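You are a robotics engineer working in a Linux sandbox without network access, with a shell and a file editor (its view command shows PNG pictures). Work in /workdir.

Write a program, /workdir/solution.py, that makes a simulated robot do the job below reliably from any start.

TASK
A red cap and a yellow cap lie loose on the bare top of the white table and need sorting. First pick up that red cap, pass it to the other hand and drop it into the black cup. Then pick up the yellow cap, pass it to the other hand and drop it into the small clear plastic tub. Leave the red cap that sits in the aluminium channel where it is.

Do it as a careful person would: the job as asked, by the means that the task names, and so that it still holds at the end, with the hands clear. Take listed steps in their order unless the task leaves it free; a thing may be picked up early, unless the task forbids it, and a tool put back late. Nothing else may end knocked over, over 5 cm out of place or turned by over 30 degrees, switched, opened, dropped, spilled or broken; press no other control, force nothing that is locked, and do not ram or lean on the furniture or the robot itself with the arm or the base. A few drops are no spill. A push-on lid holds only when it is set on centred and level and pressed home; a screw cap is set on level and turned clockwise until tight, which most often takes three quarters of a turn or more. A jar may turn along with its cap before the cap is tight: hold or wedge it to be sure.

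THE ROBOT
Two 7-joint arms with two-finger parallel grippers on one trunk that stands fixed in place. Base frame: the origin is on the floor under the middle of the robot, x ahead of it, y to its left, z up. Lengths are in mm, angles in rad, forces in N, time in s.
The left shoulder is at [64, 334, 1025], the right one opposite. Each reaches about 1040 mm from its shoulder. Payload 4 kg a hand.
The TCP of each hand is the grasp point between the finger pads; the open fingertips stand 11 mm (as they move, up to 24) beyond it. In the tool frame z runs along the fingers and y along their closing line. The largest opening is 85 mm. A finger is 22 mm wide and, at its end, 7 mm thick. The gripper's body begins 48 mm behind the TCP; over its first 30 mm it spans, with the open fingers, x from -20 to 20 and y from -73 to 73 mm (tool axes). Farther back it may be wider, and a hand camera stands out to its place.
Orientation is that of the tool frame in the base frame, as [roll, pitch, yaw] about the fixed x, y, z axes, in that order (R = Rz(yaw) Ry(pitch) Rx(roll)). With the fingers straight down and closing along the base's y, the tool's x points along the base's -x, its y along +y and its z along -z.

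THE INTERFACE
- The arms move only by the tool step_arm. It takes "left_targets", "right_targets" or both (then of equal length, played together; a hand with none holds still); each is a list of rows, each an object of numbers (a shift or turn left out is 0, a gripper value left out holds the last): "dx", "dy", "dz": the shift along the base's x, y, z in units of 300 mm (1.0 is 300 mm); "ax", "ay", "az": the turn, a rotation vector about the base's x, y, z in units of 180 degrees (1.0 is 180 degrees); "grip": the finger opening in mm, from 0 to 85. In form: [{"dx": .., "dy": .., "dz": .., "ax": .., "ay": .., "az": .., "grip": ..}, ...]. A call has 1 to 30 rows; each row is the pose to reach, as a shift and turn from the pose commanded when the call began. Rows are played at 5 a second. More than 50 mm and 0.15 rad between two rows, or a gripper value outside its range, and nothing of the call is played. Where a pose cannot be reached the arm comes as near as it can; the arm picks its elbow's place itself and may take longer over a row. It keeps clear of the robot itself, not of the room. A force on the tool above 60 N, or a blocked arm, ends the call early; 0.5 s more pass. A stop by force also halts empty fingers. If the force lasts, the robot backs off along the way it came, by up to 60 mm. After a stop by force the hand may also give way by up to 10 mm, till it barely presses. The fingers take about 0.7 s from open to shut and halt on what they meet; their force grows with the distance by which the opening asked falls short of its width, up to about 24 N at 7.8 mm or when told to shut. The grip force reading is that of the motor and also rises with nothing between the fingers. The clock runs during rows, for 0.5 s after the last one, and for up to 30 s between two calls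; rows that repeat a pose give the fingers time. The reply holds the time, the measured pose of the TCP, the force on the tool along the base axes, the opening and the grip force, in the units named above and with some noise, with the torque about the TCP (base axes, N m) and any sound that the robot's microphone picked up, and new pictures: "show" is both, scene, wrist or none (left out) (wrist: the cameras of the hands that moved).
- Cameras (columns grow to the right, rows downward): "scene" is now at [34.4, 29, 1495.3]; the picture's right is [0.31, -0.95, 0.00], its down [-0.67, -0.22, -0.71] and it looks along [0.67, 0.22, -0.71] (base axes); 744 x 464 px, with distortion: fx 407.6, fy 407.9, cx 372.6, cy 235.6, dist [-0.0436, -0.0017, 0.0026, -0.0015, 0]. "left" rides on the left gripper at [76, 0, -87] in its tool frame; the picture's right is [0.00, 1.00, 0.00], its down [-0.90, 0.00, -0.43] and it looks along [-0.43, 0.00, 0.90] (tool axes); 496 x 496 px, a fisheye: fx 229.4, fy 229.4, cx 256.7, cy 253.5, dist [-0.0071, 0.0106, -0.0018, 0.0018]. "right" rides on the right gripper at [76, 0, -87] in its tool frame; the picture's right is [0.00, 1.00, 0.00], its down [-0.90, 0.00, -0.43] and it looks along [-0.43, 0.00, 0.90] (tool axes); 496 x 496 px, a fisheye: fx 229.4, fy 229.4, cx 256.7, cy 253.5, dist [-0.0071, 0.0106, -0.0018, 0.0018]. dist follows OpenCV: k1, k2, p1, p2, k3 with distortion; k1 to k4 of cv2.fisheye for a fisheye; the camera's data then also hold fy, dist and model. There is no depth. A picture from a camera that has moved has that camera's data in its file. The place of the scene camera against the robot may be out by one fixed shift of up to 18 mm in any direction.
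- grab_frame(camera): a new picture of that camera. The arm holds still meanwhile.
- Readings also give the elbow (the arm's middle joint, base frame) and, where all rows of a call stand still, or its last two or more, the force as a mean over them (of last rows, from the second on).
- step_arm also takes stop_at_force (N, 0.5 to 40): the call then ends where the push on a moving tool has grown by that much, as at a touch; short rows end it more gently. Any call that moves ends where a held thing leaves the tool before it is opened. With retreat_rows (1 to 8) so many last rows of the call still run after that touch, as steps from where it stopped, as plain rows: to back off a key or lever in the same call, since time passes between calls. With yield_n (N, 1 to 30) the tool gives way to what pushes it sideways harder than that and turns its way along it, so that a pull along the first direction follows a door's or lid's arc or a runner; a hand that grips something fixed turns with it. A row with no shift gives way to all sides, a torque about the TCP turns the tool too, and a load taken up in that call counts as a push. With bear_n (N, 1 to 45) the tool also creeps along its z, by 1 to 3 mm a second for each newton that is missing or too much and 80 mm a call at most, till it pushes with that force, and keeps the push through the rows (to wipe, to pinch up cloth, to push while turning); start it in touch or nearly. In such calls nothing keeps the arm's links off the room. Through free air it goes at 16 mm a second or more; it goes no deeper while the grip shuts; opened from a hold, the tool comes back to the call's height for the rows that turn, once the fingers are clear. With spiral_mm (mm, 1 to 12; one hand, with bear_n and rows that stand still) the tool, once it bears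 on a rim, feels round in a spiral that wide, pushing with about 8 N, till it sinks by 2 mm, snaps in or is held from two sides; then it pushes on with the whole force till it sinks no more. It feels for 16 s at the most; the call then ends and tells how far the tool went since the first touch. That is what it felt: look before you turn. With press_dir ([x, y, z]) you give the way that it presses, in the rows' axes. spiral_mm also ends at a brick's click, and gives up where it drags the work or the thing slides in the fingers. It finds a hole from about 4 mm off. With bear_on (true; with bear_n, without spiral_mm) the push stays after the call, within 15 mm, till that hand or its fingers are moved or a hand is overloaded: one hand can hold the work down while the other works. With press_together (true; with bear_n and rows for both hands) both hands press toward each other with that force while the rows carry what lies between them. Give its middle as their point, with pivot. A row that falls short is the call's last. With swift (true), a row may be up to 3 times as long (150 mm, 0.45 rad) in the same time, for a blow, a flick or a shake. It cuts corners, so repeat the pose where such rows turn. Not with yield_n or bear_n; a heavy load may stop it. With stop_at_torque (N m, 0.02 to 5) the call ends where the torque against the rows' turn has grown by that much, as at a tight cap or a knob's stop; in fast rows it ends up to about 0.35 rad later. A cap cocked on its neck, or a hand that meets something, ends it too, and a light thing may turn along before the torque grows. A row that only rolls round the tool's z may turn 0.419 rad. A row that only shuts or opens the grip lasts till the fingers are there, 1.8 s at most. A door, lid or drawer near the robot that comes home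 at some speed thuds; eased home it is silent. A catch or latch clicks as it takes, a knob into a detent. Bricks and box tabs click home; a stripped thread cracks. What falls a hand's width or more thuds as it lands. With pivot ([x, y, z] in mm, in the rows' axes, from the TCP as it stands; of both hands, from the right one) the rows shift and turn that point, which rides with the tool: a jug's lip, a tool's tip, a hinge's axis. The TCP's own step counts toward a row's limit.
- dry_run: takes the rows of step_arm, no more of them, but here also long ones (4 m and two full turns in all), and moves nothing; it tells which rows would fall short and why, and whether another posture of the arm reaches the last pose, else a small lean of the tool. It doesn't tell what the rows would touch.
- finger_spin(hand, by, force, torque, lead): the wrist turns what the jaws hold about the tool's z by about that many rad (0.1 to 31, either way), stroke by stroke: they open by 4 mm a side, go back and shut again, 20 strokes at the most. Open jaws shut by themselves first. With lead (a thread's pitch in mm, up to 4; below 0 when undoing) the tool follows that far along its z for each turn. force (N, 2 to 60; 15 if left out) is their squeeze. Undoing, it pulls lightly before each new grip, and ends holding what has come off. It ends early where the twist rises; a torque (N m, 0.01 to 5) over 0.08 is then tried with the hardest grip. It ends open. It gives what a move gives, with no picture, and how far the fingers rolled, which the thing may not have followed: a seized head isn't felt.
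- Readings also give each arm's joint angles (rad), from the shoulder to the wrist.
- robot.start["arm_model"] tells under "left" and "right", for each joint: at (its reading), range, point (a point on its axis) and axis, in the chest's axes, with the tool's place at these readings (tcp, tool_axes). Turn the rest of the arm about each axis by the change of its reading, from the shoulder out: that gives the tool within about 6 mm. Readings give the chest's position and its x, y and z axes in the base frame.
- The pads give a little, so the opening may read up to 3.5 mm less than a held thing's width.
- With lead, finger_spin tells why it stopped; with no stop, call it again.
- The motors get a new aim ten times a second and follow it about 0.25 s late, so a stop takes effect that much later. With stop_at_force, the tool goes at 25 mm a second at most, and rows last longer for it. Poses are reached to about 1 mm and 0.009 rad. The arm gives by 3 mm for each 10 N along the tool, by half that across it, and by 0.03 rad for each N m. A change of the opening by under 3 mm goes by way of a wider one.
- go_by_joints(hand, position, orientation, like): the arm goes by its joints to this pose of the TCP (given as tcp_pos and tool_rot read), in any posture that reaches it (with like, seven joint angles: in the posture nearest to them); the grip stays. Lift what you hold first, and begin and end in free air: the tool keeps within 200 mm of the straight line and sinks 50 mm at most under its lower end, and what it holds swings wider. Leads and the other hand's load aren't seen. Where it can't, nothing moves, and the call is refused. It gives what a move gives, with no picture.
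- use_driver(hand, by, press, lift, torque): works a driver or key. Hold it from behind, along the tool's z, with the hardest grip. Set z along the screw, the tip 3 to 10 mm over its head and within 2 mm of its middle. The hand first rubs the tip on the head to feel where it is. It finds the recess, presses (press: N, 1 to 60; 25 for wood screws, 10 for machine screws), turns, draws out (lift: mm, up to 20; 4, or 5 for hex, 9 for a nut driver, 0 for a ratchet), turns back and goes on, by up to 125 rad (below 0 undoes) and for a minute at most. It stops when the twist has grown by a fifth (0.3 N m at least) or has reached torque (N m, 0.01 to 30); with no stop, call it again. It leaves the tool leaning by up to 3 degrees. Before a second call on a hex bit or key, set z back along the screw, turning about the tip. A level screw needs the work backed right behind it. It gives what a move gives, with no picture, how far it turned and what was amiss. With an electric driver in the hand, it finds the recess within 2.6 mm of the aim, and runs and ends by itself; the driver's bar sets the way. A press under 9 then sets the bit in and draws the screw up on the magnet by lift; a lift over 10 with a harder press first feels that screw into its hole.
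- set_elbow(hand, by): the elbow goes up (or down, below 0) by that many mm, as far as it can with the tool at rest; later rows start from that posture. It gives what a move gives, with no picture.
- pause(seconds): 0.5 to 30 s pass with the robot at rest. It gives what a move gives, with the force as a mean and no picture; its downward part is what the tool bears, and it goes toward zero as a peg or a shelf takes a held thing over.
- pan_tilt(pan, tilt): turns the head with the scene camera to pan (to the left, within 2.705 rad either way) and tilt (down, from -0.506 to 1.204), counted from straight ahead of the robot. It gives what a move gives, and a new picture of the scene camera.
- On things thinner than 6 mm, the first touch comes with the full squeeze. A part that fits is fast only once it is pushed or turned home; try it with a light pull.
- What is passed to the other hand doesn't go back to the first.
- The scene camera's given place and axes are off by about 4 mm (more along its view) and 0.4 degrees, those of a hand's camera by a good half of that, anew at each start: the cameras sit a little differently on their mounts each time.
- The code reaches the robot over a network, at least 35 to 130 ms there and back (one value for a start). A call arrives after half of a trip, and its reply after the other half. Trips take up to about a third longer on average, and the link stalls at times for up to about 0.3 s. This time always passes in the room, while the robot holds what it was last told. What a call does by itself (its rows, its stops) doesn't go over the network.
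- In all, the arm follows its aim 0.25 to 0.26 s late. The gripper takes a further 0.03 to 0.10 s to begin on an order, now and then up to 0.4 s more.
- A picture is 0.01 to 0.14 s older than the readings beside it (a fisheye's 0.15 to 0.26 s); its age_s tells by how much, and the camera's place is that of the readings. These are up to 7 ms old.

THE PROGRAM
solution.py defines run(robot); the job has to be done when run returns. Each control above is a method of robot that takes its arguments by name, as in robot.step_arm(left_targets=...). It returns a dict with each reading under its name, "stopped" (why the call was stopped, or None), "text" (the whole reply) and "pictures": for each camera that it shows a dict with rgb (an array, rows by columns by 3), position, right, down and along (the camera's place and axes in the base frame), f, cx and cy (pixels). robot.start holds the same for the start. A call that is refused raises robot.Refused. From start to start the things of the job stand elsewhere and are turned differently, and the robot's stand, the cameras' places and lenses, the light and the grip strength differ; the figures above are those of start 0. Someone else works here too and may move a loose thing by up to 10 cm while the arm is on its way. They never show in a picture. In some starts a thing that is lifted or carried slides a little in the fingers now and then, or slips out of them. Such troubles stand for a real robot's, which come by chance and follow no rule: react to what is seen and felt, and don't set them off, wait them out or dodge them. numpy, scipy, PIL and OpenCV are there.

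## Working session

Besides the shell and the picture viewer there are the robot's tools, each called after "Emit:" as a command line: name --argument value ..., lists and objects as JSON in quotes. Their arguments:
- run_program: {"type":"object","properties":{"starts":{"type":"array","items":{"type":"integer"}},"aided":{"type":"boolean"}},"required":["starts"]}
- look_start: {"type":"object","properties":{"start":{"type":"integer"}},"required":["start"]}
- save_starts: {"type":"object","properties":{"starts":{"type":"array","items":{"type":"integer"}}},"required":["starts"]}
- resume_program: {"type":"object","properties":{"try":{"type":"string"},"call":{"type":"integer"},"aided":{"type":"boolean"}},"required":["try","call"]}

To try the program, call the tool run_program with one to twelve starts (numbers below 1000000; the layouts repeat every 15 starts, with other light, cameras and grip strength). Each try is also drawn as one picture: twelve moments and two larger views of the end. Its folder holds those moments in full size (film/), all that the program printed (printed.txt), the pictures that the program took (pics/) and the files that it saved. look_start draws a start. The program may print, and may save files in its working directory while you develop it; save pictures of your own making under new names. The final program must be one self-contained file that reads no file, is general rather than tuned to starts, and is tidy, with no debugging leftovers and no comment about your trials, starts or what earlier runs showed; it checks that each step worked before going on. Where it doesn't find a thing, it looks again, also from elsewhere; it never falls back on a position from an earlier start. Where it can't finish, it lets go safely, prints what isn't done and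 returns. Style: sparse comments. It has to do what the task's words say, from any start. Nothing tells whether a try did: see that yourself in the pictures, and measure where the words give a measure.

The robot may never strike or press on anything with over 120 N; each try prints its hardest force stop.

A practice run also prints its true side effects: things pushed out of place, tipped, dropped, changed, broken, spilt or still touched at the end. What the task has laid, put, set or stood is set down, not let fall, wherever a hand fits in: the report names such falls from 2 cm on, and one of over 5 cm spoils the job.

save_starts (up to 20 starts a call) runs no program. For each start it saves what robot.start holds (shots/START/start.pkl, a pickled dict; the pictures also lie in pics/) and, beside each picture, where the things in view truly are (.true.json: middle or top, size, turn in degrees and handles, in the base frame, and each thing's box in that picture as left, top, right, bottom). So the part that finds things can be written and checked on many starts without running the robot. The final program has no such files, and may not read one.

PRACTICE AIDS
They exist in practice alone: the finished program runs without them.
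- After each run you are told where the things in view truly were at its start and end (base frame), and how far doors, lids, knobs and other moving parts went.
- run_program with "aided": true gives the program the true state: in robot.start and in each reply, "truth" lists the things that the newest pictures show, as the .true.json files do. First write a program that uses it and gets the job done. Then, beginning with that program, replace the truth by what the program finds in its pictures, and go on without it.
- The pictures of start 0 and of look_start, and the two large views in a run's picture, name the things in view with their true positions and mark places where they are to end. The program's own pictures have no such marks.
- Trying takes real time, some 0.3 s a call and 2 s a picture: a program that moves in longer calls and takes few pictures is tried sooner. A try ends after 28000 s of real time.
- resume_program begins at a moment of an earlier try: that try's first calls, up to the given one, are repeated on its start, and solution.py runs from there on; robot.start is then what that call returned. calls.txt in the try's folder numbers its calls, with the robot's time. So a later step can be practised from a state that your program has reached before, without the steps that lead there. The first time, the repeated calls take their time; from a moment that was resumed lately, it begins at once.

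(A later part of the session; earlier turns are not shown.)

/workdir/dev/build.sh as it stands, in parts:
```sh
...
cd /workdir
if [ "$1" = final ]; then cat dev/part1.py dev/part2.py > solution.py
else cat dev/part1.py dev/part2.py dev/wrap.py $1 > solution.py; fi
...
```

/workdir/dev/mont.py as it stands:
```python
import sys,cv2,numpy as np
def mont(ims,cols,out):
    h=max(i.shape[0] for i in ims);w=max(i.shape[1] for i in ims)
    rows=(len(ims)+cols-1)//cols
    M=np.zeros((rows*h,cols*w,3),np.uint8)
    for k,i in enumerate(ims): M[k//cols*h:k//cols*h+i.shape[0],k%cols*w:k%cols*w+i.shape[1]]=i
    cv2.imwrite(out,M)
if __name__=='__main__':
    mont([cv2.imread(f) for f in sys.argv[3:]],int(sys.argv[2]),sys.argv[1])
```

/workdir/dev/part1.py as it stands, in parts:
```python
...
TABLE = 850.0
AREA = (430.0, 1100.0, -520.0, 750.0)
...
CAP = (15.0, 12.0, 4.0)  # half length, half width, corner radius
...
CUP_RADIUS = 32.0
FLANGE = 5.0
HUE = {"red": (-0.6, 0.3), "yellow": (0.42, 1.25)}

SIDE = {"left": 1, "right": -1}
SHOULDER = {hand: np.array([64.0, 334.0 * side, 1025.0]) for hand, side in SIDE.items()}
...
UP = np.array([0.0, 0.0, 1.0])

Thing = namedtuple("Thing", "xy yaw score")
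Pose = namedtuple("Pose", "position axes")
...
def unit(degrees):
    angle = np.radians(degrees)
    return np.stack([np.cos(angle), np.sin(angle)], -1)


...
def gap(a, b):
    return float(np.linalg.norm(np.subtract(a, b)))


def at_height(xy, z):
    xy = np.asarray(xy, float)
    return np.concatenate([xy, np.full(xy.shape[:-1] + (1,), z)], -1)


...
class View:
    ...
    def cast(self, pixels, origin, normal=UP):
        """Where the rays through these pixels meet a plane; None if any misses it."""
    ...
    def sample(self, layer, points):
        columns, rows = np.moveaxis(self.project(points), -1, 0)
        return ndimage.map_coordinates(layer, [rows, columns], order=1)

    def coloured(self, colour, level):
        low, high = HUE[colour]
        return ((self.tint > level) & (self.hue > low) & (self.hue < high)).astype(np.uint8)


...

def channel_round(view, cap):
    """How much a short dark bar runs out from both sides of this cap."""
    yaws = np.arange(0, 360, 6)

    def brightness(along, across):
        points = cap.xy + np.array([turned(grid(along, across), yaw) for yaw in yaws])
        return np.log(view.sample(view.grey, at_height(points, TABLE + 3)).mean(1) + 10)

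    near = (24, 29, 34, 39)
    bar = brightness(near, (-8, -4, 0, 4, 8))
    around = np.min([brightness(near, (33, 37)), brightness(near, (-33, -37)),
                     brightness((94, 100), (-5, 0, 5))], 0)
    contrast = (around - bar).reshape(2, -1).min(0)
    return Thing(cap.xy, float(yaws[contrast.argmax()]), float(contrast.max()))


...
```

```bash
cd /workdir; cat dev/part2.py
```

```text
FINDERS = {"cup": (find_cup, 0.8), "tub": (find_tub, 0.55)}


def lies_in(view, colour, name, container):
    """Whether a cap's worth of this colour shows inside a container seen from above."""
    spots = grid(np.arange(-66.0, 67), np.arange(-32.0, 33))
    if name == "cup":
        points = at_height(container.xy + spots[np.linalg.norm(spots, axis=1) < 28], RIM["cup"])
    else:
        points = at_height(container.xy + turned(spots, container.yaw), TABLE + FLANGE)
    shown = view.sample(view.coloured(colour, 0.11), points) & (view.sample(view.grey, points) > 12)
    return shown.sum() > 120


def body_points(name, thing):
    """Points on the walls of a thing that stands on the table."""
    heights = np.linspace(0, RIM.get(name, TABLE + 12) - TABLE, 7)
    if name == "tub":
        rings = [(np.subtract(TUB, 3 + 0.15 * (heights[-1] - height)), height) for height in heights]
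        rings.append((np.add(TUB, 2), heights[-1]))
    else:
        shape = {"cup": (CUP_RADIUS + 1,) * 3, "channel": CHANNEL}.get(name, CAP)
        rings = [(shape, height) for height in heights]
    return np.vstack([at_height(thing.xy + turned(outline(shape, 12)[0], thing.yaw), TABLE + height)
                      for shape, height in rings])


def outside_tub(tub, xy):
    """How far places lie outside the tub's rim; below 0 inside it."""
    return (np.abs(turned(xy - tub.xy, -tub.yaw)) - TUB[:2]).max(-1)


def spin(axis, degrees):
    return Rotation.from_rotvec(np.radians(degrees) * np.asarray(axis)).as_matrix()


def rotation_vector(start, end):
    return Rotation.from_matrix(end @ start.T).as_rotvec()


def pointing_down(yaw):
    return spin(UP, yaw) @ np.diag([1.0, -1.0, -1.0])


def finger_length(opening):
    """How far the fingertips stand beyond the TCP."""
    return np.sqrt(57.15 ** 2 - (opening / 2 - 6.2) ** 2) - 33.15


def shifted(pose, offset):
    return Pose(pose.position + offset, pose.axes)


def raised(pose, height):
    """A downward pose, drawn back along the fingers until it is this much higher."""
    return shifted(pose, height * pose.axes[:, 2] / pose.axes[2, 2])


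def to_wrist(hand, pose):
    return pose.position - WRIST * pose.axes[:, 2] - SHOULDER[hand]


def in_reach(hand, pose):
    return np.linalg.norm(to_wrist(hand, pose)) < REACH


def bearing(hand, xy):
    x, y = xy[:2] - SHOULDER[hand][:2]
    return np.degrees(np.arctan2(y, x))


def reaching(hand, point, tool_point, yaw=None):
    """The most upright pose that brings a point of the tool to a point of the room."""
    heading = bearing(hand, point)
    yaw = heading if yaw is None else heading + wrap(yaw - heading, 180)
    for lean in range(0, 62, 2):
        axes = spin(at_height(unit(heading - 90), 0), lean) @ pointing_down(yaw)
        pose = Pose(point - axes @ tool_point, axes)
        if in_reach(hand, shifted(pose, 25 * UP)):
            return pose
    raise Setback(f"the {hand} hand cannot reach that far")


def clearances(points, tips, axes, opening):
    """The least distance from these points to each part of the hand, from the pads back to the camera."""
    half = opening / 2
    centres = np.array([[0, 0, -5], [0, 0, -24], [0, 0, -42], [0, 0, -58], [0, 0, -170], [75, 0, -140]])
    sizes = np.array([[11, half + 8, 5], [11, half + 13, 14], [14, half + 28, 4],
                      [20, half + 35, 13], [40, 70, 100], [25, 25, 52]])
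    beyond = np.abs(((points - tips) @ axes)[:, None] - centres) - sizes
    distances = np.linalg.norm(np.maximum(beyond, 0), axis=2) + np.minimum(beyond.max(2), 0)
    return distances.min(0, initial=np.inf)


def plan_grasp(hand, cap, floor, obstacles, ledge, failed):
    """The plainest grasp across the cap's flange that leaves room round the hand."""
    heading = bearing(hand, cap.xy)
    options = []
    for quarter, skew, lean, margin in product(range(4), range(-36, 46, 9), range(-20, 56, 4), (18, 11)):
        yaw = cap.yaw + 90 * quarter + skew
        twist = abs(wrap(yaw - heading))
        span, other = (30, 24) if quarter % 2 else (24, 30)
        opening = min(np.abs(unit(skew)) @ [span, other], 35) + margin
        axes = pointing_down(yaw) @ spin([0, 1, 0], lean)
        ahead = np.sign(lean) * np.clip(abs(lean) / 3 - 5, 0, 7)
        tips = at_height(cap.xy + ahead * unit(yaw), floor + 11 * abs(np.sin(np.radians(lean))))
        pose = Pose(tips - finger_length(opening) * axes[:, 2], axes)
        if twist < 115 and in_reach(hand, pose) and in_reach(hand, raised(pose, 60)):
            again = sum(gap(xy, cap.xy) < 15 and abs(wrap(yaw - old, 180)) < 15 for xy, old in failed)
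            cost = abs(lean) + 1.5 * abs(skew) + twist / 8 + 10 * (span < other) + 18 - margin + 50 * again
            options.append((cost, tips, Grasp(pose, yaw, lean, span, opening)))
    if not options:
        raise Setback(f"the {hand} hand cannot reach the cap")
    best, least = None, np.inf
    for cost, tips, grasp in sorted(options, key=lambda option: option[0]):
        if cost > least:
            break
        for points, wanted, weight in ((obstacles, 8, 4), (ledge, 2, 6)):
            room = clearances(points, tips, grasp.pose.axes, grasp.opening)
            cost += weight * (np.maximum(wanted - room, 0) + np.maximum(-room, 0)).sum()
        if cost < least:
            best, least = grasp, cost
    return best


class Arms:
    """Checked moves of the two hands."""

    def __init__(self, robot):
        self.robot = robot
        self.state = robot.start
        self.holder = None

    def call(self, control, **arguments):
        try:
            self.state = getattr(self.robot, control)(**arguments)
        except self.robot.Refused as refusal:
            raise Setback(f"{control} was refused: {refusal}") from refusal
        if self.holder and self.opening(self.holder) < EMPTY:
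            self.holder = None
            raise Setback("the cap slipped out of the fingers")
        return self.state["stopped"]

    def look(self, camera):
        return View(self.robot.grab_frame(camera=camera)["pictures"][camera])

    def opening(self, hand):
        return self.state[f"{hand}_gripper_width"]

    def pose(self, hand):
        return Pose(np.array(self.state[f"{hand}_tcp_pos"], float),
                    Rotation.from_euler("xyz", self.state[f"{hand}_tool_rot"]).as_matrix())

    def grip(self, hand, opening):
        self.call("step_arm", **{f"{hand}_targets": [{"grip": float(opening)}] * 4})

    def move(self, goals, step=30, rest=2, touch=None, opening=None):
        """Go straight to the goals. With touch (N), tell whether the tool met something."""
        starts = {hand: self.pose(hand) for hand in goals}
        changes = {hand: (goal.position - starts[hand].position, rotation_vector(starts[hand].axes, goal.axes))
                   for hand, goal in goals.items()}
        count = max(max(np.linalg.norm(shift) / step, np.linalg.norm(turn) / 0.11) for shift, turn in changes.values())
        count = min(int(count) + 1, 30 - rest)
        arguments = {"stop_at_force": touch} if touch else {}
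        for hand, (shift, turn) in changes.items():
            rows = arguments[f"{hand}_targets"] = []
            for part in np.minimum(np.arange(1, count + rest + 1) / count, 1):
                axes = Rotation.from_rotvec(part * turn).as_matrix() @ starts[hand].axes
                arm = to_wrist(hand, Pose(starts[hand].position + part * shift, axes))
                excess = arm * max(0, 1 - (REACH + 8) / np.linalg.norm(arm))
                values = np.r_[(part * shift - excess) / 300, part * turn / np.pi]
                rows.append(dict(zip(("dx", "dy", "dz", "ax", "ay", "az"), values.tolist())))
                if opening and hand != self.holder:
                    rows[-1]["grip"] = float(opening)
        stopped = self.call("step_arm", **arguments)
        if stopped and touch:
            return True
        if stopped or any(gap(self.pose(hand).position, goal.position) > 25 for hand, goal in goals.items()):
            raise Setback(stopped or "a hand fell short of its goal")
        return False

    def settle(self, hand, goal):
        for _ in range(3):
            if gap(self.pose(hand).position, goal.position) < 1.3:
                break
            self.move({hand: goal}, step=8, rest=1)

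    def route(self, hand, goal):
        """The swing of the fingers and the roll about them that lead to a goal without winding the wrist up."""
        start = self.pose(hand)
        normal = np.cross(start.axes[:, 2], goal.axes[:, 2])
        sine = np.linalg.norm(normal) + 1e-9
        swing = np.degrees(np.arctan2(sine, start.axes[:, 2] @ goal.axes[:, 2]))
        rest = (spin(normal / sine, swing) @ start.axes).T @ goal.axes
        wound = SIDE[hand] * np.degrees(self.state[f"{hand}_joint angles"][6])
        roll = wrap(wound + np.degrees(np.arctan2(rest[1, 0], rest[0, 0]))) - wound

        def waypoint(part):
            return Pose(start.position + part * (goal.position - start.position),
                        spin(normal / sine, part * swing) @ start.axes @ spin(UP, part * roll))

        return waypoint, np.hypot(swing, roll)

    def travel(self, goals, opening=None):
        """Go through free air in legs, with the elbows kept high."""
        routes = {hand: self.route(hand, goal) for hand, goal in goals.items()}
        legs = int(max(angle for _, angle in routes.values()) / 50) + 1
        for leg in range(1, legs + 1):
            self.move({hand: waypoint(leg / legs) for hand, (waypoint, _) in routes.items()},
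                      rest=2 * (leg == legs), opening=opening)
            for hand in goals:
                self.raise_elbow(hand)

    def raise_elbow(self, hand):
        line = to_wrist(hand, self.pose(hand))
        line /= np.linalg.norm(line)
        upper = self.state[f"{hand}_elbow"] - SHOULDER[hand]
        out = upper - (upper @ line) * line
        headroom = np.linalg.norm(out) * np.linalg.norm(line[:2]) - out[2]
        if headroom > 25:
            self.call("set_elbow", hand=hand, by=float(headroom - 5))

    def withdraw(self, hand, distance):
        pose = self.pose(hand)
        self.move({hand: shifted(pose, -distance * pose.axes[:, 2])}, step=20, rest=0)

    def park(self, *hands):
        """Take those of these hands that are empty out of the way."""
        away = [hand for hand in hands if hand != self.holder and gap(self.pose(hand).position, PARK[hand]) > 20]
        if away:
            self.travel({hand: Pose(PARK[hand], pointing_down(0)) for hand in away}, opening=85)

    def unwind(self):
        self.move({hand: Pose(PARK[hand], self.pose(hand).axes) for hand in SIDE}, step=40, rest=0)
        for hand in SIDE:
            self.call("go_by_joints", hand=hand, position=PARK[hand].tolist(),
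                      orientation=[np.pi, 0.0, 0.0], like=POSTURE)


class Sorter:
    """The job, with what is known so far of the table."""

    def __init__(self, robot):
        self.arms = Arms(robot)
        self.places = {}
        self.failed = []
        self.held = None

    def spot(self, view, name, near=None):
        """Find a thing in a picture and remember its place."""
        if name in FINDERS:
            finder, least = FINDERS[name]
            found = [thing for thing in [finder(view, near, 130)] if thing.score > least]
        else:
            found = self.loose_caps(view, name)
        if not found:
            return None
        self.places[name] = max(found, key=lambda t: t.score - (0 if near is None else gap(t.xy, near) / 100))
        return self.places[name]

    def loose_caps(self, view, colour):
        caps = find_caps(view, colour)
        if colour == "red" and not view.fisheye:
            for bar in [channel_round(view, cap) for cap in caps]:
                if bar.score > max(0.5, self.places.get("channel", bar).score - 0.3):
                    self.places["channel"] = bar
        if caps and "channel" in self.places:
            distances = [gap(cap.xy, self.places["channel"].xy) for cap in caps]
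            if colour == "red" and min(distances) < 70:
                caps.pop(int(np.argmin(distances)))
        return caps

    def views(self):
        """Pictures of the table: from the head first, then from the hands."""
        arms = self.arms
        for pan, tilt in ((0.0, 0.8), (0.45, 0.9), (-0.45, 0.9)):
            arms.call("pan_tilt", pan=pan, tilt=tilt)
            yield arms.look("scene")
        for hand in [arms.holder] if arms.holder else SIDE:
            for x, y in ((600, 260), (820, 260), (800, -20), (600, -30)):
                yield self.view_from_above(hand, np.array([x, y * SIDE[hand]]), TABLE + 230)
            arms.park(hand)

    def survey(self, wanted):
        """Look afresh until the wanted things are found or there is nowhere left to look from."""
        unseen = set(TITLE)
        for name in set(wanted) | set(HUE):
            self.places.pop(name, None)
        for view in self.views():
            unseen -= {name for name in TITLE if name in unseen and self.spot(view, name)}
            if unseen.isdisjoint(wanted):
                break
        self.arms.park(*SIDE)

    def view_from_above(self, hand, xy, height, yaw=None):
        self.arms.travel({hand: reaching(hand, at_height(xy, height), (45, 0, 24), yaw)}, opening=85)
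        return self.arms.look(hand)

    def inspect(self, hand, name):
        """Centre a hand's camera over a thing; return the thing and the picture."""
        for height in (125, 135, 220, 135):
            aim = self.places[name]
            view = self.view_from_above(hand, aim.xy, TABLE + height + 10 * (name in RIM),
                                        aim.yaw + 90 if name == "tub" else None)
            thing = self.spot(view, name, aim.xy)
            if thing and gap(thing.xy, aim.xy) < 50:
                return thing, view
        raise Setback(f"the {hand} camera does not find the {TITLE[name]}")

    def surroundings(self, hand, colour):
        """Look closely at a cap and at what stands near it; return the points to keep clear of."""
        near = [name for name in RIM if name in self.places and gap(self.places[name].xy, self.places[colour].xy) < 200]
        for name in near:
            self.inspect(hand, name)
        cap, view = self.inspect(hand, colour)
        obstacles = np.vstack([body_points(name, thing) for name, thing in self.places.items() if name != colour])
        edge = find_ledge(view, cap.xy) if cap.xy[0] < 640 else None
        ledge = np.zeros((0, 2)) if edge is None else grid(edge - np.arange(0, 18, 3), cap.xy[1] + np.arange(-45, 45, 3))
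        return obstacles[np.linalg.norm(obstacles[:, :2] - cap.xy, axis=1) < 160], at_height(ledge, TABLE + 2.5)

    def follow(self, hand, colour, limit):
        """Look at a cap again; tell how far it lies from where it was last seen."""
        before = self.places[colour]
        cap = self.spot(self.arms.look(hand), colour, before.xy)
        if not cap or gap(cap.xy, before.xy) > limit:
            raise Setback(f"the {TITLE[colour]} is not where it was")
        return at_height(cap.xy - before.xy, 0)

    def floor_under(self, cap):
        return TABLE + TUB_FLOOR * ("tub" in self.places and outside_tub(self.places["tub"], cap.xy) < -12)

    def approach(self, hand, colour):
        """Bring the open fingers to just above a cap."""
        arms = self.arms
        obstacles, ledge = self.surroundings(hand, colour)
        cap = self.places[colour]
        grasp = plan_grasp(hand, cap, self.floor_under(cap), obstacles, ledge, self.failed)
        arms.travel({hand: raised(grasp.pose, CLEAR)}, opening=grasp.opening)
        pose = shifted(grasp.pose, self.follow(hand, colour, 12))
        cap = self.places[colour]
        self.failed.append((cap.xy, grasp.yaw))
        if arms.move({hand: raised(pose, 20)}, step=5, touch=4):
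            raise Setback("the hand met something above the cap")
        self.follow(hand, colour, 9)
        arms.settle(hand, raised(pose, 20))
        return cap, grasp._replace(pose=pose)

    def pick(self, hand, colour):
        """Feel for the table beside a cap, then close the fingertips on its flange and lift it."""
        arms = self.arms
        cap, grasp = self.approach(hand, colour)
        touched = arms.move({hand: raised(arms.pose(hand), -29)}, step=2, rest=0, touch=4)
        if not touched or arms.pose(hand).position[2] - grasp.pose.position[2] > FLANGE - 0.7:
            raise Setback("the fingertips did not reach the table beside the cap")
        growth = finger_length(grasp.span) - finger_length(grasp.opening)
        arms.move({hand: shifted(arms.pose(hand), (0.2 - growth * grasp.pose.axes[2, 2]) * UP)})
        arms.grip(hand, 0)
        if not EMPTY < arms.opening(hand) < WIDEST:
            raise Setback("the fingers did not close on the cap")
        pose = arms.pose(hand)
        underside = (at_height(cap.xy, self.floor_under(cap)) - pose.position) @ pose.axes
        self.held = Hold(underside * [1, 0, 1], grasp.lean)
        arms.holder = hand
        self.failed.clear()
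        del self.places[colour]
        arms.move({hand: raised(pose, CLEAR)}, step=12, rest=1)

    def free_spots(self, *ends):
        """Places over the middle of the table: first those with room, whose ways to the ends pass by the tub."""
        def cost(xy):
            room = min([gap(xy, thing.xy) for thing in self.places.values()] + [160])
            total = 0.4 * xy[1] + 0.2 * abs(xy[0] - 710) - room
            for end in ends if "tub" in self.places else ():
                total += 3 * np.maximum(50 - outside_tub(self.places["tub"], np.linspace(xy, end, 15)), 0).mean()
            return total

        return sorted(grid(np.arange(650.0, 741, 30), np.arange(80.0, 261, 30)), key=cost)

    def meeting(self, giver, taker, name):
        """Poses that set the hands tip to tip, a little apart, with their fingers crossed at right angles."""
        toward = at_height(unit(-SIDE[giver] * (90 + self.held.lean / 2)), 0)
        level = np.cross(UP, toward) * SIDE[giver]
        giving = np.c_[level, np.cross(toward, level), toward] @ spin([0, 1, 0], self.held.lean)
        taking = np.c_[UP, np.cross(UP, toward), -toward]
        ends = [self.arms.pose(giver).position[:2]] + [self.places[name].xy] * (name != "tub")
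        for xy in self.free_spots(*ends):
            centre = at_height(xy, MEETING_HEIGHT)
            poses = {giver: Pose(centre - giving @ self.held.underside, giving),
                     taker: Pose(centre + finger_length(27) * toward, taking)}
            poses["left"] = shifted(poses["left"], -45 * SIDE[giver] * toward)
            if all(in_reach(hand, pose) for hand, pose in poses.items()):
                return poses
        raise Setback("the hands cannot meet")

    def pass_over(self, giver, taker, colour, name):
        """The left hand closes the gap, so that the right wrist stays clear of what stands on its side."""
        arms = self.arms
        poses = self.meeting(giver, taker, name)
        arms.travel(poses, opening=54)
        for depth in (11, 15):
            giving, taking = arms.pose(giver), arms.pose(taker)
            _, across, along = taking.axes.T
            centre = giving.position + giving.axes @ self.held.underside
            shapes = cap_shapes(arms.look(taker), colour, centre + FLANGE / 2 * along, taking.axes)
            offset = next((shape.xy[1] for shape in shapes if np.linalg.norm(shape.xy) < 20), 0.0)
            centre += (offset - np.clip(offset, -2.5, 2.5)) * across
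            way = centre - (finger_length(27) + 10) * along - taking.position
            facing = shifted(arms.pose("left"), SIDE[taker] * way)
            arms.move({"left": facing}, step=12)
            arms.settle("left", facing)
            arms.move({"left": shifted(arms.pose("left"), SIDE[taker] * (10 + depth) * along)}, step=4, touch=6)
            arms.grip(taker, 0)
            if EMPTY < arms.opening(taker) < WIDEST:
                break
            arms.grip(taker, 54)
            arms.move({"left": poses["left"]}, step=12)
        else:
            raise Setback("the other hand did not get hold of the cap")
        arms.holder = taker
        arms.grip(giver, 52)

    def drop(self, hand, name):
        """Let the cap go in the mouth of its container."""
        arms = self.arms
        container, _ = self.inspect(hand, name)
        yaw = container.yaw + 90 if name == "tub" else None
        pose = reaching(hand, at_height(container.xy, RIM[name] + 12), (0, 0, 18), yaw)
        arms.move({hand: shifted(pose, 18 * UP)}, step=20)
        if FINDERS[name][0](arms.look(hand), container.xy, 15).score < 0.35:
            raise Setback(f"the {TITLE[name]} has been moved")
        arms.settle(hand, shifted(pose, 18 * UP))
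        if arms.move({hand: shifted(arms.pose(hand), -(18 + DEPTH[name]) * UP)}, step=5, touch=4):
            raise Setback(f"the hand met the {TITLE[name]}")
        arms.holder = None
        arms.grip(hand, arms.opening(hand) + 10)
        arms.move({hand: shifted(pose, 35 * UP)}, step=15, rest=0)

    def arrived(self, hand, colour, name):
        container, view = self.inspect(hand, name)
        return lies_in(view, colour, name, container)

    def recover(self):
        """Back the hands out of wherever they are and park those that are empty."""
        arms = self.arms
        for hand in SIDE:
            if hand != arms.holder and arms.opening(hand) < 33:
                arms.grip(hand, 38)
        for hand in SIDE:
            pose = arms.pose(hand)
            if pose.axes[2, 2] < -0.5 and pose.position[2] < TABLE + CLEAR + 20:
                arms.move({hand: raised(pose, TABLE + CLEAR + 30 - pose.position[2])}, step=15, rest=0)
        if gap(arms.pose("left").position, arms.pose("right").position) < 80:
            arms.withdraw("left", 45)
        arms.park(*SIDE)

    def choose_hands(self, colour, name):
        def stretch(hands):
            return max(gap(SHOULDER[hand][:2], self.places[thing].xy) for hand, thing in zip(hands, (colour, name)))

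        hands = ("left", "right")
        return hands[::-1] if stretch(hands[::-1]) < stretch(hands) - 60 else hands

    def require(self, *names):
        self.survey(names + (() if self.arms.holder else tuple(RIM)))
        for name in names:
            if name not in self.places:
                raise DeadEnd(f"the {TITLE[name]} is not to be found on the table")

    def sort(self, colour, name):
        """Do one cap's steps, taking them up again where a setback has left them."""
        arms, passed = self.arms, False
        self.require(colour, name)
        giver, taker = self.choose_hands(colour, name)
        for attempt in range(ATTEMPTS):
            try:
                if attempt:
                    self.recover()
                    self.require(name)
                    if passed and not arms.holder and self.arrived(taker, colour, name):
                        return
                if not arms.holder:
                    if colour not in self.places:
                        arms.park(*SIDE)
                        self.require(colour, name)
                    self.pick(taker if passed else giver, colour)
                if not passed:
                    self.pass_over(giver, taker, colour, name)
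                    passed = True
                    arms.withdraw("left", 45)
                    arms.park(giver)
                self.drop(taker, name)
                if self.arrived(taker, colour, name):
                    return
                print(f"The {TITLE[colour]} does not show in the {TITLE[name]}.")
            except Setback as setback:
                print(f"Setback with the {TITLE[colour]}: {setback}.")
        raise DeadEnd("too many setbacks")

    def let_go(self):
        """Set a cap that is still held down on a free part of the table."""
        arms, hand = self.arms, self.arms.holder
        if hand:
            pose = reaching(hand, at_height(self.free_spots()[0], TABLE + CLEAR), (0, 0, 24))
            arms.travel({hand: pose})
            arms.move({hand: shifted(pose, -CLEAR * UP)}, step=4, touch=4)
            arms.holder = None
            arms.grip(hand, 45)


def run(robot):
    sorter = Sorter(robot)
    todo = list(JOBS)
    try:
        sorter.arms.unwind()
        while todo:
            sorter.sort(*todo[0])
            todo.pop(0)
            sorter.arms.park(*SIDE)
    except (Setback, DeadEnd) as trouble:
        print(f"Stopping: {trouble}.")
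        for step in (sorter.recover, sorter.let_go, sorter.recover):
            with suppress(Setback):
                step()
    for colour, name in todo:
        print(f"Not done: the {TITLE[colour]} has not been passed over and dropped into the {TITLE[name]}.")
```

```bash
cd /workdir; cat dev/wrap.py; cat dev/stress.py; cat dev/sum.py; cat dev/crop.py; cat dev/e2.py
```

```text
# ---- dev wrapper ----
import pickle, builtins, sys, traceback
_log=open('log.txt','w'); _pics=[]
def _p(*a): builtins.print(*a,file=_log,flush=True)
def print(*a): builtins.print(*a); _p('##',*a)
def _where():
    f=sys._getframe(2); n=[]
    while f and f.f_code.co_name not in('sort','run'):
        if f.f_code.co_name not in('call','<lambda>','w','look'): n.append(f.f_code.co_name)
        f=f.f_back
    return '/'.join(n[::-1])
class _Proxy:
    def __init__(s,r): s.r=r; s.start=r.start; s.Refused=r.Refused; s.st=r.start; s.n=0
    def __getattr__(s,name):
        def w(**k):
            tag=_where(); s.n+=1
            k=_fault(s,name,tag,k) or k
            rep=getattr(s.r,name)(**k)
            if name=='grab_frame':
                c=k['camera']; p=dict(rep['pictures'][c]); p['png']=cv2.imencode('.png',p.pop('rgb'))[1]
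                _pics.append(dict(cam=c,tag=tag,pic=p,st={a:b for a,b in s.st.items() if a not in('pictures','text')},truth={}))
                _p(s.n,'pic',len(_pics)-1,c,tag)
            else:
                s.st=rep
                hs=[h for h in SIDE if h+'_targets' in k or k.get('hand')==h]
                heard=[l for l in rep['text'].split('\n') if l.startswith('heard')]
                for h in hs: _p(s.n,rep['clock'],tag,name[:3] if name!='step_arm' else '',h[0],np.round(rep[h+'_tcp_pos'],1).tolist(),'F',np.round(rep[h+'_contact_force']).astype(int).tolist(),'w',rep[h+'_gripper_width'],np.round(rep[h+'_joint angles'],1).tolist(),'el',np.round(rep[h+'_elbow']).astype(int).tolist(),*heard,(rep['stopped'] or '')[:70])
            return rep
        return w
def _trace(owner,name,fmt):
    g=owner if isinstance(owner,dict) else None
    f=g[name] if g else getattr(owner,name)
    def w(*a,**k):
        r=f(*a,**k); _p('   >',name,fmt(a,r)); return r
    if g: g[name]=w
    else: setattr(owner,name,w)
_t=lambda t: None if t is None else (np.round(t.xy,1).tolist(),round(t.yaw),round(t.score,2))
_trace(Sorter,'spot',lambda a,r:(a[2],_t(r)))
_trace(globals(),'plan_grasp',lambda a,r:(round(r.yaw),r.lean,r.span,round(r.opening),'ledge',len(a[4]),'skew',round(wrap(r.yaw-a[1].yaw,90)),'room',clearances(a[3],r.pose.position+finger_length(r.opening)*r.pose.axes[:,2],r.pose.axes,r.opening).clip(None,99).round().astype(int).tolist()))
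_trace(globals(),'lies_in',lambda a,r:r)
_cs=cap_shapes
def cap_shapes(v,c,o,ax):
    r=_cs(v,c,o,ax)
    if ax[2,2]<.5: _p('   > in hand',[_t(t) for t in r[:3]])
    return r
def _fault(s,name,tag,k): return None
_run=run
def run(robot):
    try: _run(_Proxy(robot))
    except Exception: _p(traceback.format_exc()); raise
    finally: pickle.dump(_pics,open('log.pkl','wb'))
MODE='wall'
def _run(robot):
    S=Sorter(robot); A=S.arms; A.unwind()
    rng=np.random.default_rng(int(abs(robot.start['pictures']['scene']['position'][0]*1000+robot.start['left_contact_force'][0]*100)))
    ok=bad=0
    for cycle in range(8):
        colour=('red','yellow')[cycle%2] if MODE!='wall' else 'red'
        try: S.require(colour,'tub')
        except DeadEnd as e: print('cycle',cycle,e); break
        xy=S.places[colour].xy
        hand=min(SIDE,key=lambda h:gap(SHOULDER[h][:2],xy)+rng.normal(0,60))
        if MODE=='far': hand=max(SIDE,key=lambda h:gap(SHOULDER[h][:2],xy))
        _p('   > FAULT cycle',cycle,hand,colour,xy.round(),'tub',round(outside_tub(S.places['tub'],xy)))
        for attempt in range(4):
            try:
                if attempt: S.recover(); S.require(colour,'tub')
                S.pick(hand,colour)
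                if MODE=='far' or cycle%3==1:
                    other=[h for h in SIDE if h!=hand][0]
                    S.pass_over(hand,other,colour,'tub'); A.withdraw('left',45); A.park(hand); hand=other
                break
            except Setback as e: print('cycle',cycle,e)
        if not A.holder: print('cycle',cycle,'FAILED'); break
        try:
            if MODE=='wall':
                tub,_=S.inspect(hand,'tub')
                for _ in range(200):
                    t=tub.xy+rng.uniform(-130,130,2)
                    if 20<outside_tub(tub,t)<26 and t[0]>590 and all(gap(t,p.xy)>70 for n,p in S.places.items() if n!='tub'): break
                loc=turned(t-tub.xy,-tub.yaw); k=np.argmax(np.abs(loc)-TUB[:2]); n=turned(np.eye(2)[k]*np.sign(loc[k]),tub.yaw)
                # set down well clear of the wall at a random yaw, then push it to the wall with closed fingers
                pose=reaching(hand,at_height(t+n*45,TABLE+CLEAR),(0,0,24),rng.uniform(0,180))
                A.travel({hand:pose}); A.move({hand:shifted(pose,-(CLEAR-12)*UP)},step=15); A.holder=None; A.grip(hand,A.opening(hand)+10); A.move({hand:pose},step=20)
                ang=np.degrees(np.arctan2(n[1],n[0])); h=bearing(hand,t); yaw=h+wrap(ang-h,180); sg=np.sign(-unit(yaw)@n)
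                ax=pointing_down(yaw)@spin([0,1,0],20*sg); p0=Pose(at_height(t+n*90,TABLE+7)-24*ax[:,2],ax)
                if not in_reach(hand,p0): ax=pointing_down(yaw); p0=Pose(at_height(t+n*90,TABLE+3)-24*ax[:,2],ax)
                A.travel({hand:shifted(p0,CLEAR*UP)},opening=0.01); A.move({hand:p0},step=15)
                A.move({hand:shifted(p0,at_height(-n*rng.uniform(68,88),0))},step=8); A.move({hand:p0},step=20); A.move({hand:shifted(p0,CLEAR*UP)})
            else:
                other=[h for h in SIDE if h!=hand][0]
                for _ in range(500):
                    t=np.array([rng.uniform(620,820),rng.uniform(-150,330)])
                    if outside_tub(S.places['tub'],t)>30 and all(gap(t,p.xy)>70 for n,p in S.places.items() if n!='tub') and (MODE!='far' or 830<max(gap(t,SHOULDER[h][:2]) for h in SIDE)<930): break
                if MODE=='far':
                    A.travel({hand:reaching(hand,at_height(t,TABLE+CLEAR),(0,0,24),rng.uniform(0,180))}); A.move({hand:shifted(A.pose(hand),-(CLEAR-22)*UP)},step=15)
                else:
                    pose=reaching(hand,at_height(t,TABLE+rng.uniform(90,150)),(0,0,24),rng.uniform(0,180))
                    A.travel({hand:Pose(pose.position,spin([1,0,0],-SIDE[hand]*rng.uniform(0,60))@pose.axes)})
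                A.holder=None; A.grip(hand,50)
            _p('   > FAULT put',t.round())
        except Setback as e: print('harness',e)
        if A.holder: S.let_go()
        S.recover()
import sys,re,glob
for r in sys.argv[1:]:
    L=open(r+'/log.txt').read().split('\n')
    o=[]
    for l in L:
        if l.startswith('##') or 'Traceback' in l: o.append(l[:110])
        m=re.match(r"\s+> (plan_grasp|in hand|lies_in|FAULT)(.*)",l)
        if m: o.append(('\n   ' if 'cycle' in l else m[1][:4] if m[1]!='FAULT' else '')+m[2].replace('np.float64','').replace("'","").replace(', ',' ').replace('ledge 0 ',''))
        m=re.match(r"\d+ \S+ \S*(pick|pass_over)/grip  (\w) \S+ \S+ (\S+)\] F (\[.*?\]) w (\S+)",l)
        if m and float(m[5])<38: o.append(f"{m[2]} w{m[5]}"+(f" F{m[4]}" if m[1]!='pick' else f" z{m[3]}"))
    print(r[5:],'|',' | '.join(o))
# crop.py run x y [indices...] : crops round a table point
import sys;sys.path.append('/workdir/dev')
from view import *
from mont import mont
L=log(sys.argv[1]); P=np.array([float(sys.argv[2]),float(sys.argv[3]),858.]); ims=[]
for k in sys.argv[4:]:
    e=L[int(k)]; u,v=e['v'].project(P); h=40 if e['cam']=='scene' else 80
    i=cv2.getRectSubPix(e['v'].rgb[...,::-1].copy(),(2*h,2*h),(float(u),float(v))); i=cv2.resize(i,(320,320),interpolation=cv2.INTER_CUBIC)
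    cv2.putText(i,f"{int(k)%len(L)} {e['cam']} {e['tag'][-22:]}",(3,14),0,0.45,(0,255,255),1); ims.append(i)
mont(ims,min(5,len(ims)),'/tmp/a.png')
def _run(robot):
    S=Sorter(robot); A=S.arms; A.unwind(); S.require('red')
    for force,lean,d in ((2,0,(60,0)),(4,0,(-60,0)),(3,24,(0,-60)),(3,24,(-60,0)),(3,-16,(40,40))):
        cap,_=S.inspect('left','red')
        ax=pointing_down(0)@spin([0,1,0],lean)
        low=11*abs(np.sin(np.radians(lean)))
        pose=Pose(at_height(cap.xy+np.sign(lean)*np.array([9,0]),TABLE+10+low)-23.7*ax[:,2],ax)
        A.travel({'left':raised(pose,50)},opening=0.01); A.move({'left':raised(pose,10)})
        A.move({'left':raised(pose,-8)},step=2,rest=0,touch=2)
        _p('   > FAULT touch',A.pose('left').position-pose.position)
        A.call('step_arm',left_targets=[dict(dx=d[0]/300*i/12,dy=d[1]/300*i/12) for i in range(1,13)],bear_n=force,press_dir=[0,0,-1])
        _p('   > FAULT',A.pose('left').position-pose.position,A.state['left_contact_force'],A.state['stopped'])
        A.move({'left':raised(A.pose('left'),60)})
        c2,_=S.inspect('left','red'); _p('   > FAULT cycle',force,lean,d,(c2.xy-cap.xy).round(),c2.yaw-cap.yaw)
```

```bash
cd /workdir; cat dev/view.py; cat dev/mont.py; grep -n "pic" runs/010_start1/log.txt | head -40; python3 dev/crop.py runs/010_start1 817 -50 10 11 12 13 14 15 16 17 18 19; ls runs/010_start1; tail -20 runs/010_start1/printed.txt
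```

```text
import numpy as np, cv2, json
class View:
    def __init__(s,p):
        s.rgb=p['rgb']; s.pos=np.array(p['position'],float)
        s.axes=np.array([p['right'],p['down'],p['along']],float)
        s.K=np.array([[p['f'],0,p['cx']],[0,p.get('fy',p['f']),p['cy']],[0,0,1.]]); s.dist=np.array(p['dist'],float); s.fish=p['model']=='fisheye'
    def project(s,P):
        P=np.asarray(P,float); c=(P-s.pos)@s.axes.T; d=s.dist
        x,y,z=c[...,0],c[...,1],c[...,2]
        if s.fish:
            r=np.hypot(x,y)+1e-9; t=np.arctan2(r,z); t2=t*t
            k=t*(1+t2*(d[0]+t2*(d[1]+t2*(d[2]+t2*d[3]))))/r; u,v=x*k,y*k
        else:
            x,y=x/z,y/z; r2=x*x+y*y; k=1+r2*(d[0]+r2*(d[1]+r2*d[4]))
            u=x*k+2*d[2]*x*y+d[3]*(r2+2*x*x); v=y*k+d[2]*(r2+2*y*y)+2*d[3]*x*y
        return np.stack([u*s.K[0,0]+s.K[0,2],v*s.K[1,1]+s.K[1,2]],-1)
    def rays(s,px):
        px=np.asarray(px,float).reshape(-1,1,2)
        n=(cv2.fisheye.undistortPoints(px,s.K,s.dist) if s.fish else cv2.undistortPoints(px,s.K,s.dist)).reshape(-1,2)
        r=np.c_[n,np.ones(len(n))]@s.axes
        return r/np.linalg.norm(r,axis=1)[:,None]
    def plane(s,px,z):
        r=s.rays(px); return s.pos+r*((z-s.pos[2])/r[:,2])[:,None]
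    def ortho(s,x0,x1,y0,y1,z,res):
        X,Y=np.meshgrid(np.arange(x1,x0,-res),np.arange(y1,y0,-res),indexing='ij')
        uv=s.project(np.stack([X,Y,X*0+z],-1)).astype(np.float32)
        return cv2.remap(s.rgb,uv[...,0],uv[...,1],cv2.INTER_CUBIC)
def load(f):
    p=json.load(open(f+'.json')); p['rgb']=cv2.imread(f+'.png')[...,::-1].copy(); return View(p)
def tri(vs,pxs):
    A=np.zeros((3,3));b=np.zeros(3)
    for v,p in zip(vs,pxs):
        r=v.rays(p)[0];M=np.eye(3)-np.outer(r,r);A+=M;b+=M@v.pos
    return np.linalg.solve(A,b)
import pickle,glob
def log(run):
    L=pickle.load(open(f'{run}/log.pkl','rb'))
    for e in L:
        p=dict(e['pic']); p['rgb']=cv2.imdecode(p['png'],1); e['p']=p; e['v']=View(p)
    return L
import sys,cv2,numpy as np
def mont(ims,cols,out):
    h=max(i.shape[0] for i in ims);w=max(i.shape[1] for i in ims)
    rows=(len(ims)+cols-1)//cols
    M=np.zeros((rows*h,cols*w,3),np.uint8)
    for k,i in enumerate(ims): M[k//cols*h:k//cols*h+i.shape[0],k%cols*w:k%cols*w+i.shape[1]]=i
    cv2.imwrite(out,M)
if __name__=='__main__':
    mont([cv2.imread(f) for f in sys.argv[3:]],int(sys.argv[2]),sys.argv[1])
5:5 pic 0 scene _run/require/survey/views
11:6 30.8 _run/pick/approach/surroundings/inspect/view_from_above/travel/move  r [721.8, 175.3, 974.0] F [-1, 0, 1] w 85.1 [0.6, 1.1, -0.2, 0.5, 0.2, 1.1, -0.1] el [366, -130, 1234] 
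12:7 pic 1 right _run/pick/approach/surroundings/inspect/view_from_above
15:8 33.5 _run/pick/approach/travel/move  r [662.1, 211.5, 952.7] F [-1, 0, 1] w 41.9 [1.1, 1.0, 0.4, 0.8, 0.5, 0.9, -1.2] el [230, -8, 1239] 
16:9 pic 2 right _run/pick/approach/follow
18:10 38.2 _run/pick/approach/move  r [727.8, 206.7, 891.3] F [-1, 1, 0] w 41.9 [1.0, 1.2, 0.4, 0.6, 0.4, 0.9, -1.2] el [283, -3, 1170] 
19:11 pic 3 right _run/pick/approach/follow
21:12 39.3 _run/pick/approach/settle/move  r [728.7, 207.8, 893.1] F [0, 0, 0] w 41.9 [1.0, 1.2, 0.4, 0.6, 0.4, 0.9, -1.2] el [282, -3, 1170] 
22:13 43.8 _run/pick/move  r [754.4, 206.3, 873.0] F [2, -1, 1] w 41.9 [0.9, 1.3, 0.3, 0.5, 0.4, 0.9, -1.2] el [309, -6, 1133] stopped in row 20 (right hand): the force on the tool changed by as mu
23:14 45.1 _run/pick/move  r [753.5, 207.5, 872.9] F [-1, 0, 0] w 42.3 [0.9, 1.3, 0.3, 0.5, 0.4, 0.9, -1.1] el [306, -7, 1132] 
24:15 46.9 _run/pick/grip  r [753.7, 207.3, 874.0] F [1, 0, 2] w 24.1 [0.9, 1.3, 0.3, 0.5, 0.4, 0.9, -1.1] el [306, -7, 1132] 
25:16 49.9 _run/pick/move  r [664.4, 211.1, 952.6] F [0, 0, -1] w 24.1 [1.1, 1.0, 0.4, 0.8, 0.5, 0.9, -1.2] el [229, -10, 1235] 
28:19 pic 4 right _run/inspect/view_from_above
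40:30 pic 5 scene _run/require/survey/views
46:31 79.1 _run/pick/approach/surroundings/inspect/view_from_above/travel/move  r [519.4, -299.6, 1084.8] F [0, -1, 1] w 84.8 [0.0, 0.4, -0.0, 1.3, 0.0, 1.5, 0.4] el [210, -328, 1421] 
47:32 81.7 _run/pick/approach/surroundings/inspect/view_from_above/travel/move  r [619.1, -130.3, 1009.8] F [0, 0, 0] w 84.8 [0.3, 0.7, -0.2, 0.9, 0.1, 1.5, 0.6] el [337, -260, 1340] 
48:33 pic 6 right _run/pick/approach/surroundings/inspect/view_from_above
50:34 84.2 _run/pick/approach/surroundings/inspect/view_from_above/travel/move  r [703.8, -43.2, 990.3] F [0, -1, 0] w 84.8 [0.4, 0.9, -0.0, 0.6, 0.0, 1.5, -0.0] el [373, -201, 1275] 
51:35 pic 7 right _run/pick/approach/surroundings/inspect/view_from_above
54:36 86.9 _run/pick/approach/travel/move  r [735.3, -41.0, 950.2] F [1, 0, 0] w 52.5 [0.3, 1.1, -0.2, 0.3, 0.0, 1.5, 0.8] el [423, -222, 1213] 
55:37 pic 8 right _run/pick/approach/follow
57:38 90.4 _run/pick/approach/move  r [740.0, -29.2, 892.6] F [1, 0, 0] w 52.5 [0.3, 1.1, -0.2, 0.4, 0.0, 1.4, 0.7] el [427, -215, 1201] 
58:39 pic 9 right _run/pick/approach/follow
60:40 93.9 _run/pick/move  r [741.7, -23.9, 872.1] F [-1, -1, 2] w 52.5 [0.3, 1.2, -0.2, 0.5, 0.0, 1.4, 0.7] el [431, -213, 1193] stopped in row 14 (right hand): the force on the tool changed by as mu
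61:41 95.1 _run/pick/move  r [741.8, -23.7, 875.3] F [0, 0, 0] w 52.5 [0.3, 1.2, -0.2, 0.5, 0.0, 1.4, 0.7] el [428, -212, 1193] 
62:42 97.1 _run/pick/grip  r [743.5, -24.0, 881.7] F [0, -1, 7] w 19.1 [0.3, 1.2, -0.2, 0.4, 0.0, 1.4, 0.7] el [426, -212, 1191] 
63:43 99.2 _run/pick/move  r [733.3, -40.1, 954.1] F [0, 0, 0] w 19.1 [0.3, 1.1, -0.2, 0.3, 0.0, 1.6, 0.7] el [419, -221, 1217] 
74:50 pic 10 scene _run/require/survey/views
79:52 pic 11 scene _run/require/survey/views
81:54 pic 12 scene _run/require/survey/views
84:56 pic 13 left _run/require/survey/views/view_from_above
87:58 pic 14 left _run/require/survey/views/view_from_above
90:60 pic 15 left _run/require/survey/views/view_from_above
93:62 pic 16 left _run/require/survey/views/view_from_above
97:65 pic 17 right _run/require/survey/views/view_from_above
100:67 pic 18 right _run/require/survey/views/view_from_above
103:69 pic 19 right _run/require/survey/views/view_from_above
106:71 pic 20 right _run/require/survey/views/view_from_above
calls.txt
film
film.png
log.pkl
log.txt
pics
printed.txt
solution.py
harness a hand fell short of its goal
cycle 1 the cap slipped out of the fingers
Traceback (most recent call last):
  File "solution.py", line 858, in run
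    try: _run(_Proxy(robot))
         ~~~~^^^^^^^^^^^^^^^
  File "solution.py", line 876, in _run
    if attempt: S.recover(); S.require(colour,'tub')
                             ~~~~~~~~~^^^^^^^^^^^^^^
  File "solution.py", line 749, in require
    raise DeadEnd(f"the {TITLE[name]} is not to be found on the table")
<run_path>.DeadEnd: the red cap is not to be found on the table
```

View /tmp/a.png

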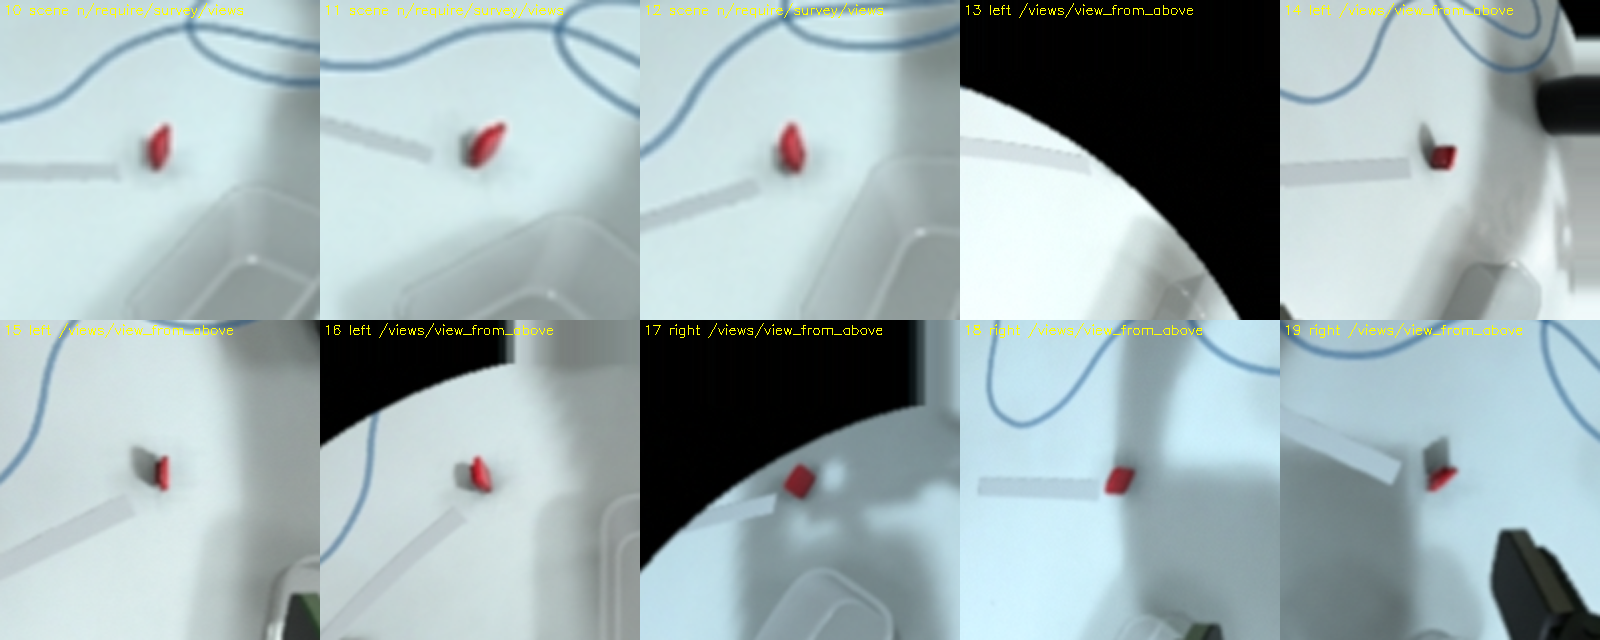

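```bash
cd /workdir; cp dev/part1.py dev/part1_v1.bak; cp dev/part2.py dev/part2_v1.bak
python3 - <<'E'
import re
p=open('dev/part1.py').read()
p=p.replace('''FLANGE = 5.0
''','''FLANGE = 5.0
LYING = (CAP, FLANGE)  # outline and height
ON_EDGE = (((15.0, 4.0, 2.0), 24.0), ((12.0, 4.0, 2.0), 30.0))
''')
p=p.replace('Thing = namedtuple("Thing", "xy yaw score")','Thing = namedtuple("Thing", "xy yaw score on_edge", defaults=[False])')
old=p[p.index('def cap_shapes'):p.index('def channel_round')]
new='''def distinct(things, spacing):
    kept = []
    for thing in sorted(things, key=lambda t: -t.score):
        if all(gap(thing.xy, other.xy) > spacing for other in kept):
            kept.append(thing)
    return kept


def cap_shapes(view, colour, base, axes, stance=LYING):
    """Blobs shaped like a cap that rests on the plane of the first two axes, best fit first."""
    (a, b, radius), height = stance
    normals, yaws = np.arange(0, 360, 10), np.arange(180)
    extent = np.abs(unit(normals - yaws[:, None])) @ [a - radius, b - radius] + radius
    basis = np.c_[unit(normals), np.ones(len(normals))]
    origin = base + height / 2 * axes[:, 2]
    eye = (view.position - origin) @ axes
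    fits = []
    for level, tolerance in TINTS if stance == LYING else TINTS[:1]:
        contours, _ = cv2.findContours(view.coloured(colour, level), cv2.RETR_LIST, cv2.CHAIN_APPROX_SIMPLE)
        for contour in contours:
            hull = cv2.convexHull(contour)
            area = cv2.contourArea(hull)
            if not 25 < area < 6000 or cv2.contourArea(contour) < 0.55 * area:
                continue
            points = view.cast(hull, origin, axes[:, 2])
            if points is None:
                continue
            flat = (points - origin) @ axes[:, :2]
            slant = (flat.mean(0) - eye[:2]) / eye[2]
            measured = (flat @ unit(normals).T).max(0) - np.abs(unit(normals) @ slant) * height / 2
            excess = (measured - extent).T
            fit = np.linalg.lstsq(basis, excess, rcond=None)[0]
            misfit = np.std(excess - basis @ fit, axis=0) + 0.4 * np.abs(fit[2] + 0.4)
            best = misfit.argmin()
            if misfit[best] < tolerance:
                fits.append(Thing(fit[:2, best], float(yaws[best]), -misfit[best]))
    return distinct(fits, 18)


def find_caps(view, colour):
    """Caps of this colour that have table around them."""
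    shapes = cap_shapes(view, colour, TABLE * UP, np.eye(3))
    for stance in ON_EDGE:
        shapes += [Thing(cap.xy, cap.yaw, cap.score - 1, True)
                   for cap in cap_shapes(view, colour, TABLE * UP, np.eye(3), stance)]
    caps = []
    for cap in distinct(shapes, 27):
        if not (AREA[0] < cap.xy[0] < AREA[1] and AREA[2] < cap.xy[1] < AREA[3]):
            continue
        ring = at_height(cap.xy + 30 * unit(np.arange(0, 360, 10)), TABLE)
        bare = (view.sample(view.grey, ring) > 45) & (np.abs(view.sample(view.tint, ring)) < 0.16)
        if bare.mean() > 0.3:
            caps.append(cap)
    return caps


'''
p=p.replace(old,new)
p=p.replace('''HUE = {"red": (-0.6, 0.3), "yellow": (0.42, 1.25)}
''','''HUE = {"red": (-0.6, 0.3), "yellow": (0.42, 1.25)}
TINTS = ((0.5, 3.5), (0.36, 3.0), (0.25, 1.8), (0.17, 1.3), (0.11, 1.1))  # least tint, greatest misfit
''')
open('dev/part1.py','w').write(p)
E
cat dev/ev.py; ls shots | wc -l; ls runs/*/log.pkl
```

```text
import sys,pickle,glob,time;sys.path.append('/workdir/dev')
from part1 import *
import part1
def log(run):
    L=pickle.load(open(f'{run}/log.pkl','rb'))
    for e in L:
        p=dict(e['pic']); p['rgb']=cv2.imdecode(p['png'],1); e['p']=p; e['run']=run
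    return L
def entries(pat='runs/00[567]_*'):
    for r in sorted(glob.glob(pat)):
        yield from log(r)
15
runs/002_start0/log.pkl
runs/003_start1/log.pkl
runs/004_start1/log.pkl
runs/005_start1/log.pkl
runs/006_start0/log.pkl
runs/006_start2/log.pkl
runs/006_start3/log.pkl
runs/006_start4/log.pkl
runs/006_start5/log.pkl
runs/006_start6/log.pkl
runs/006_start7/log.pkl
runs/007_start10/log.pkl
runs/007_start11/log.pkl
runs/007_start12/log.pkl
runs/007_start13/log.pkl
runs/007_start14/log.pkl
runs/007_start8/log.pkl
runs/007_start9/log.pkl
runs/008_start8/log.pkl
runs/009_start15/log.pkl
runs/009_start16/log.pkl
runs/009_start17/log.pkl
runs/009_start18/log.pkl
runs/009_start19/log.pkl
runs/009_start20/log.pkl
runs/009_start21/log.pkl
runs/009_start22/log.pkl
runs/010_start1/log.pkl
runs/010_start5/log.pkl
runs/010_start6/log.pkl
runs/011_start5/log.pkl
```

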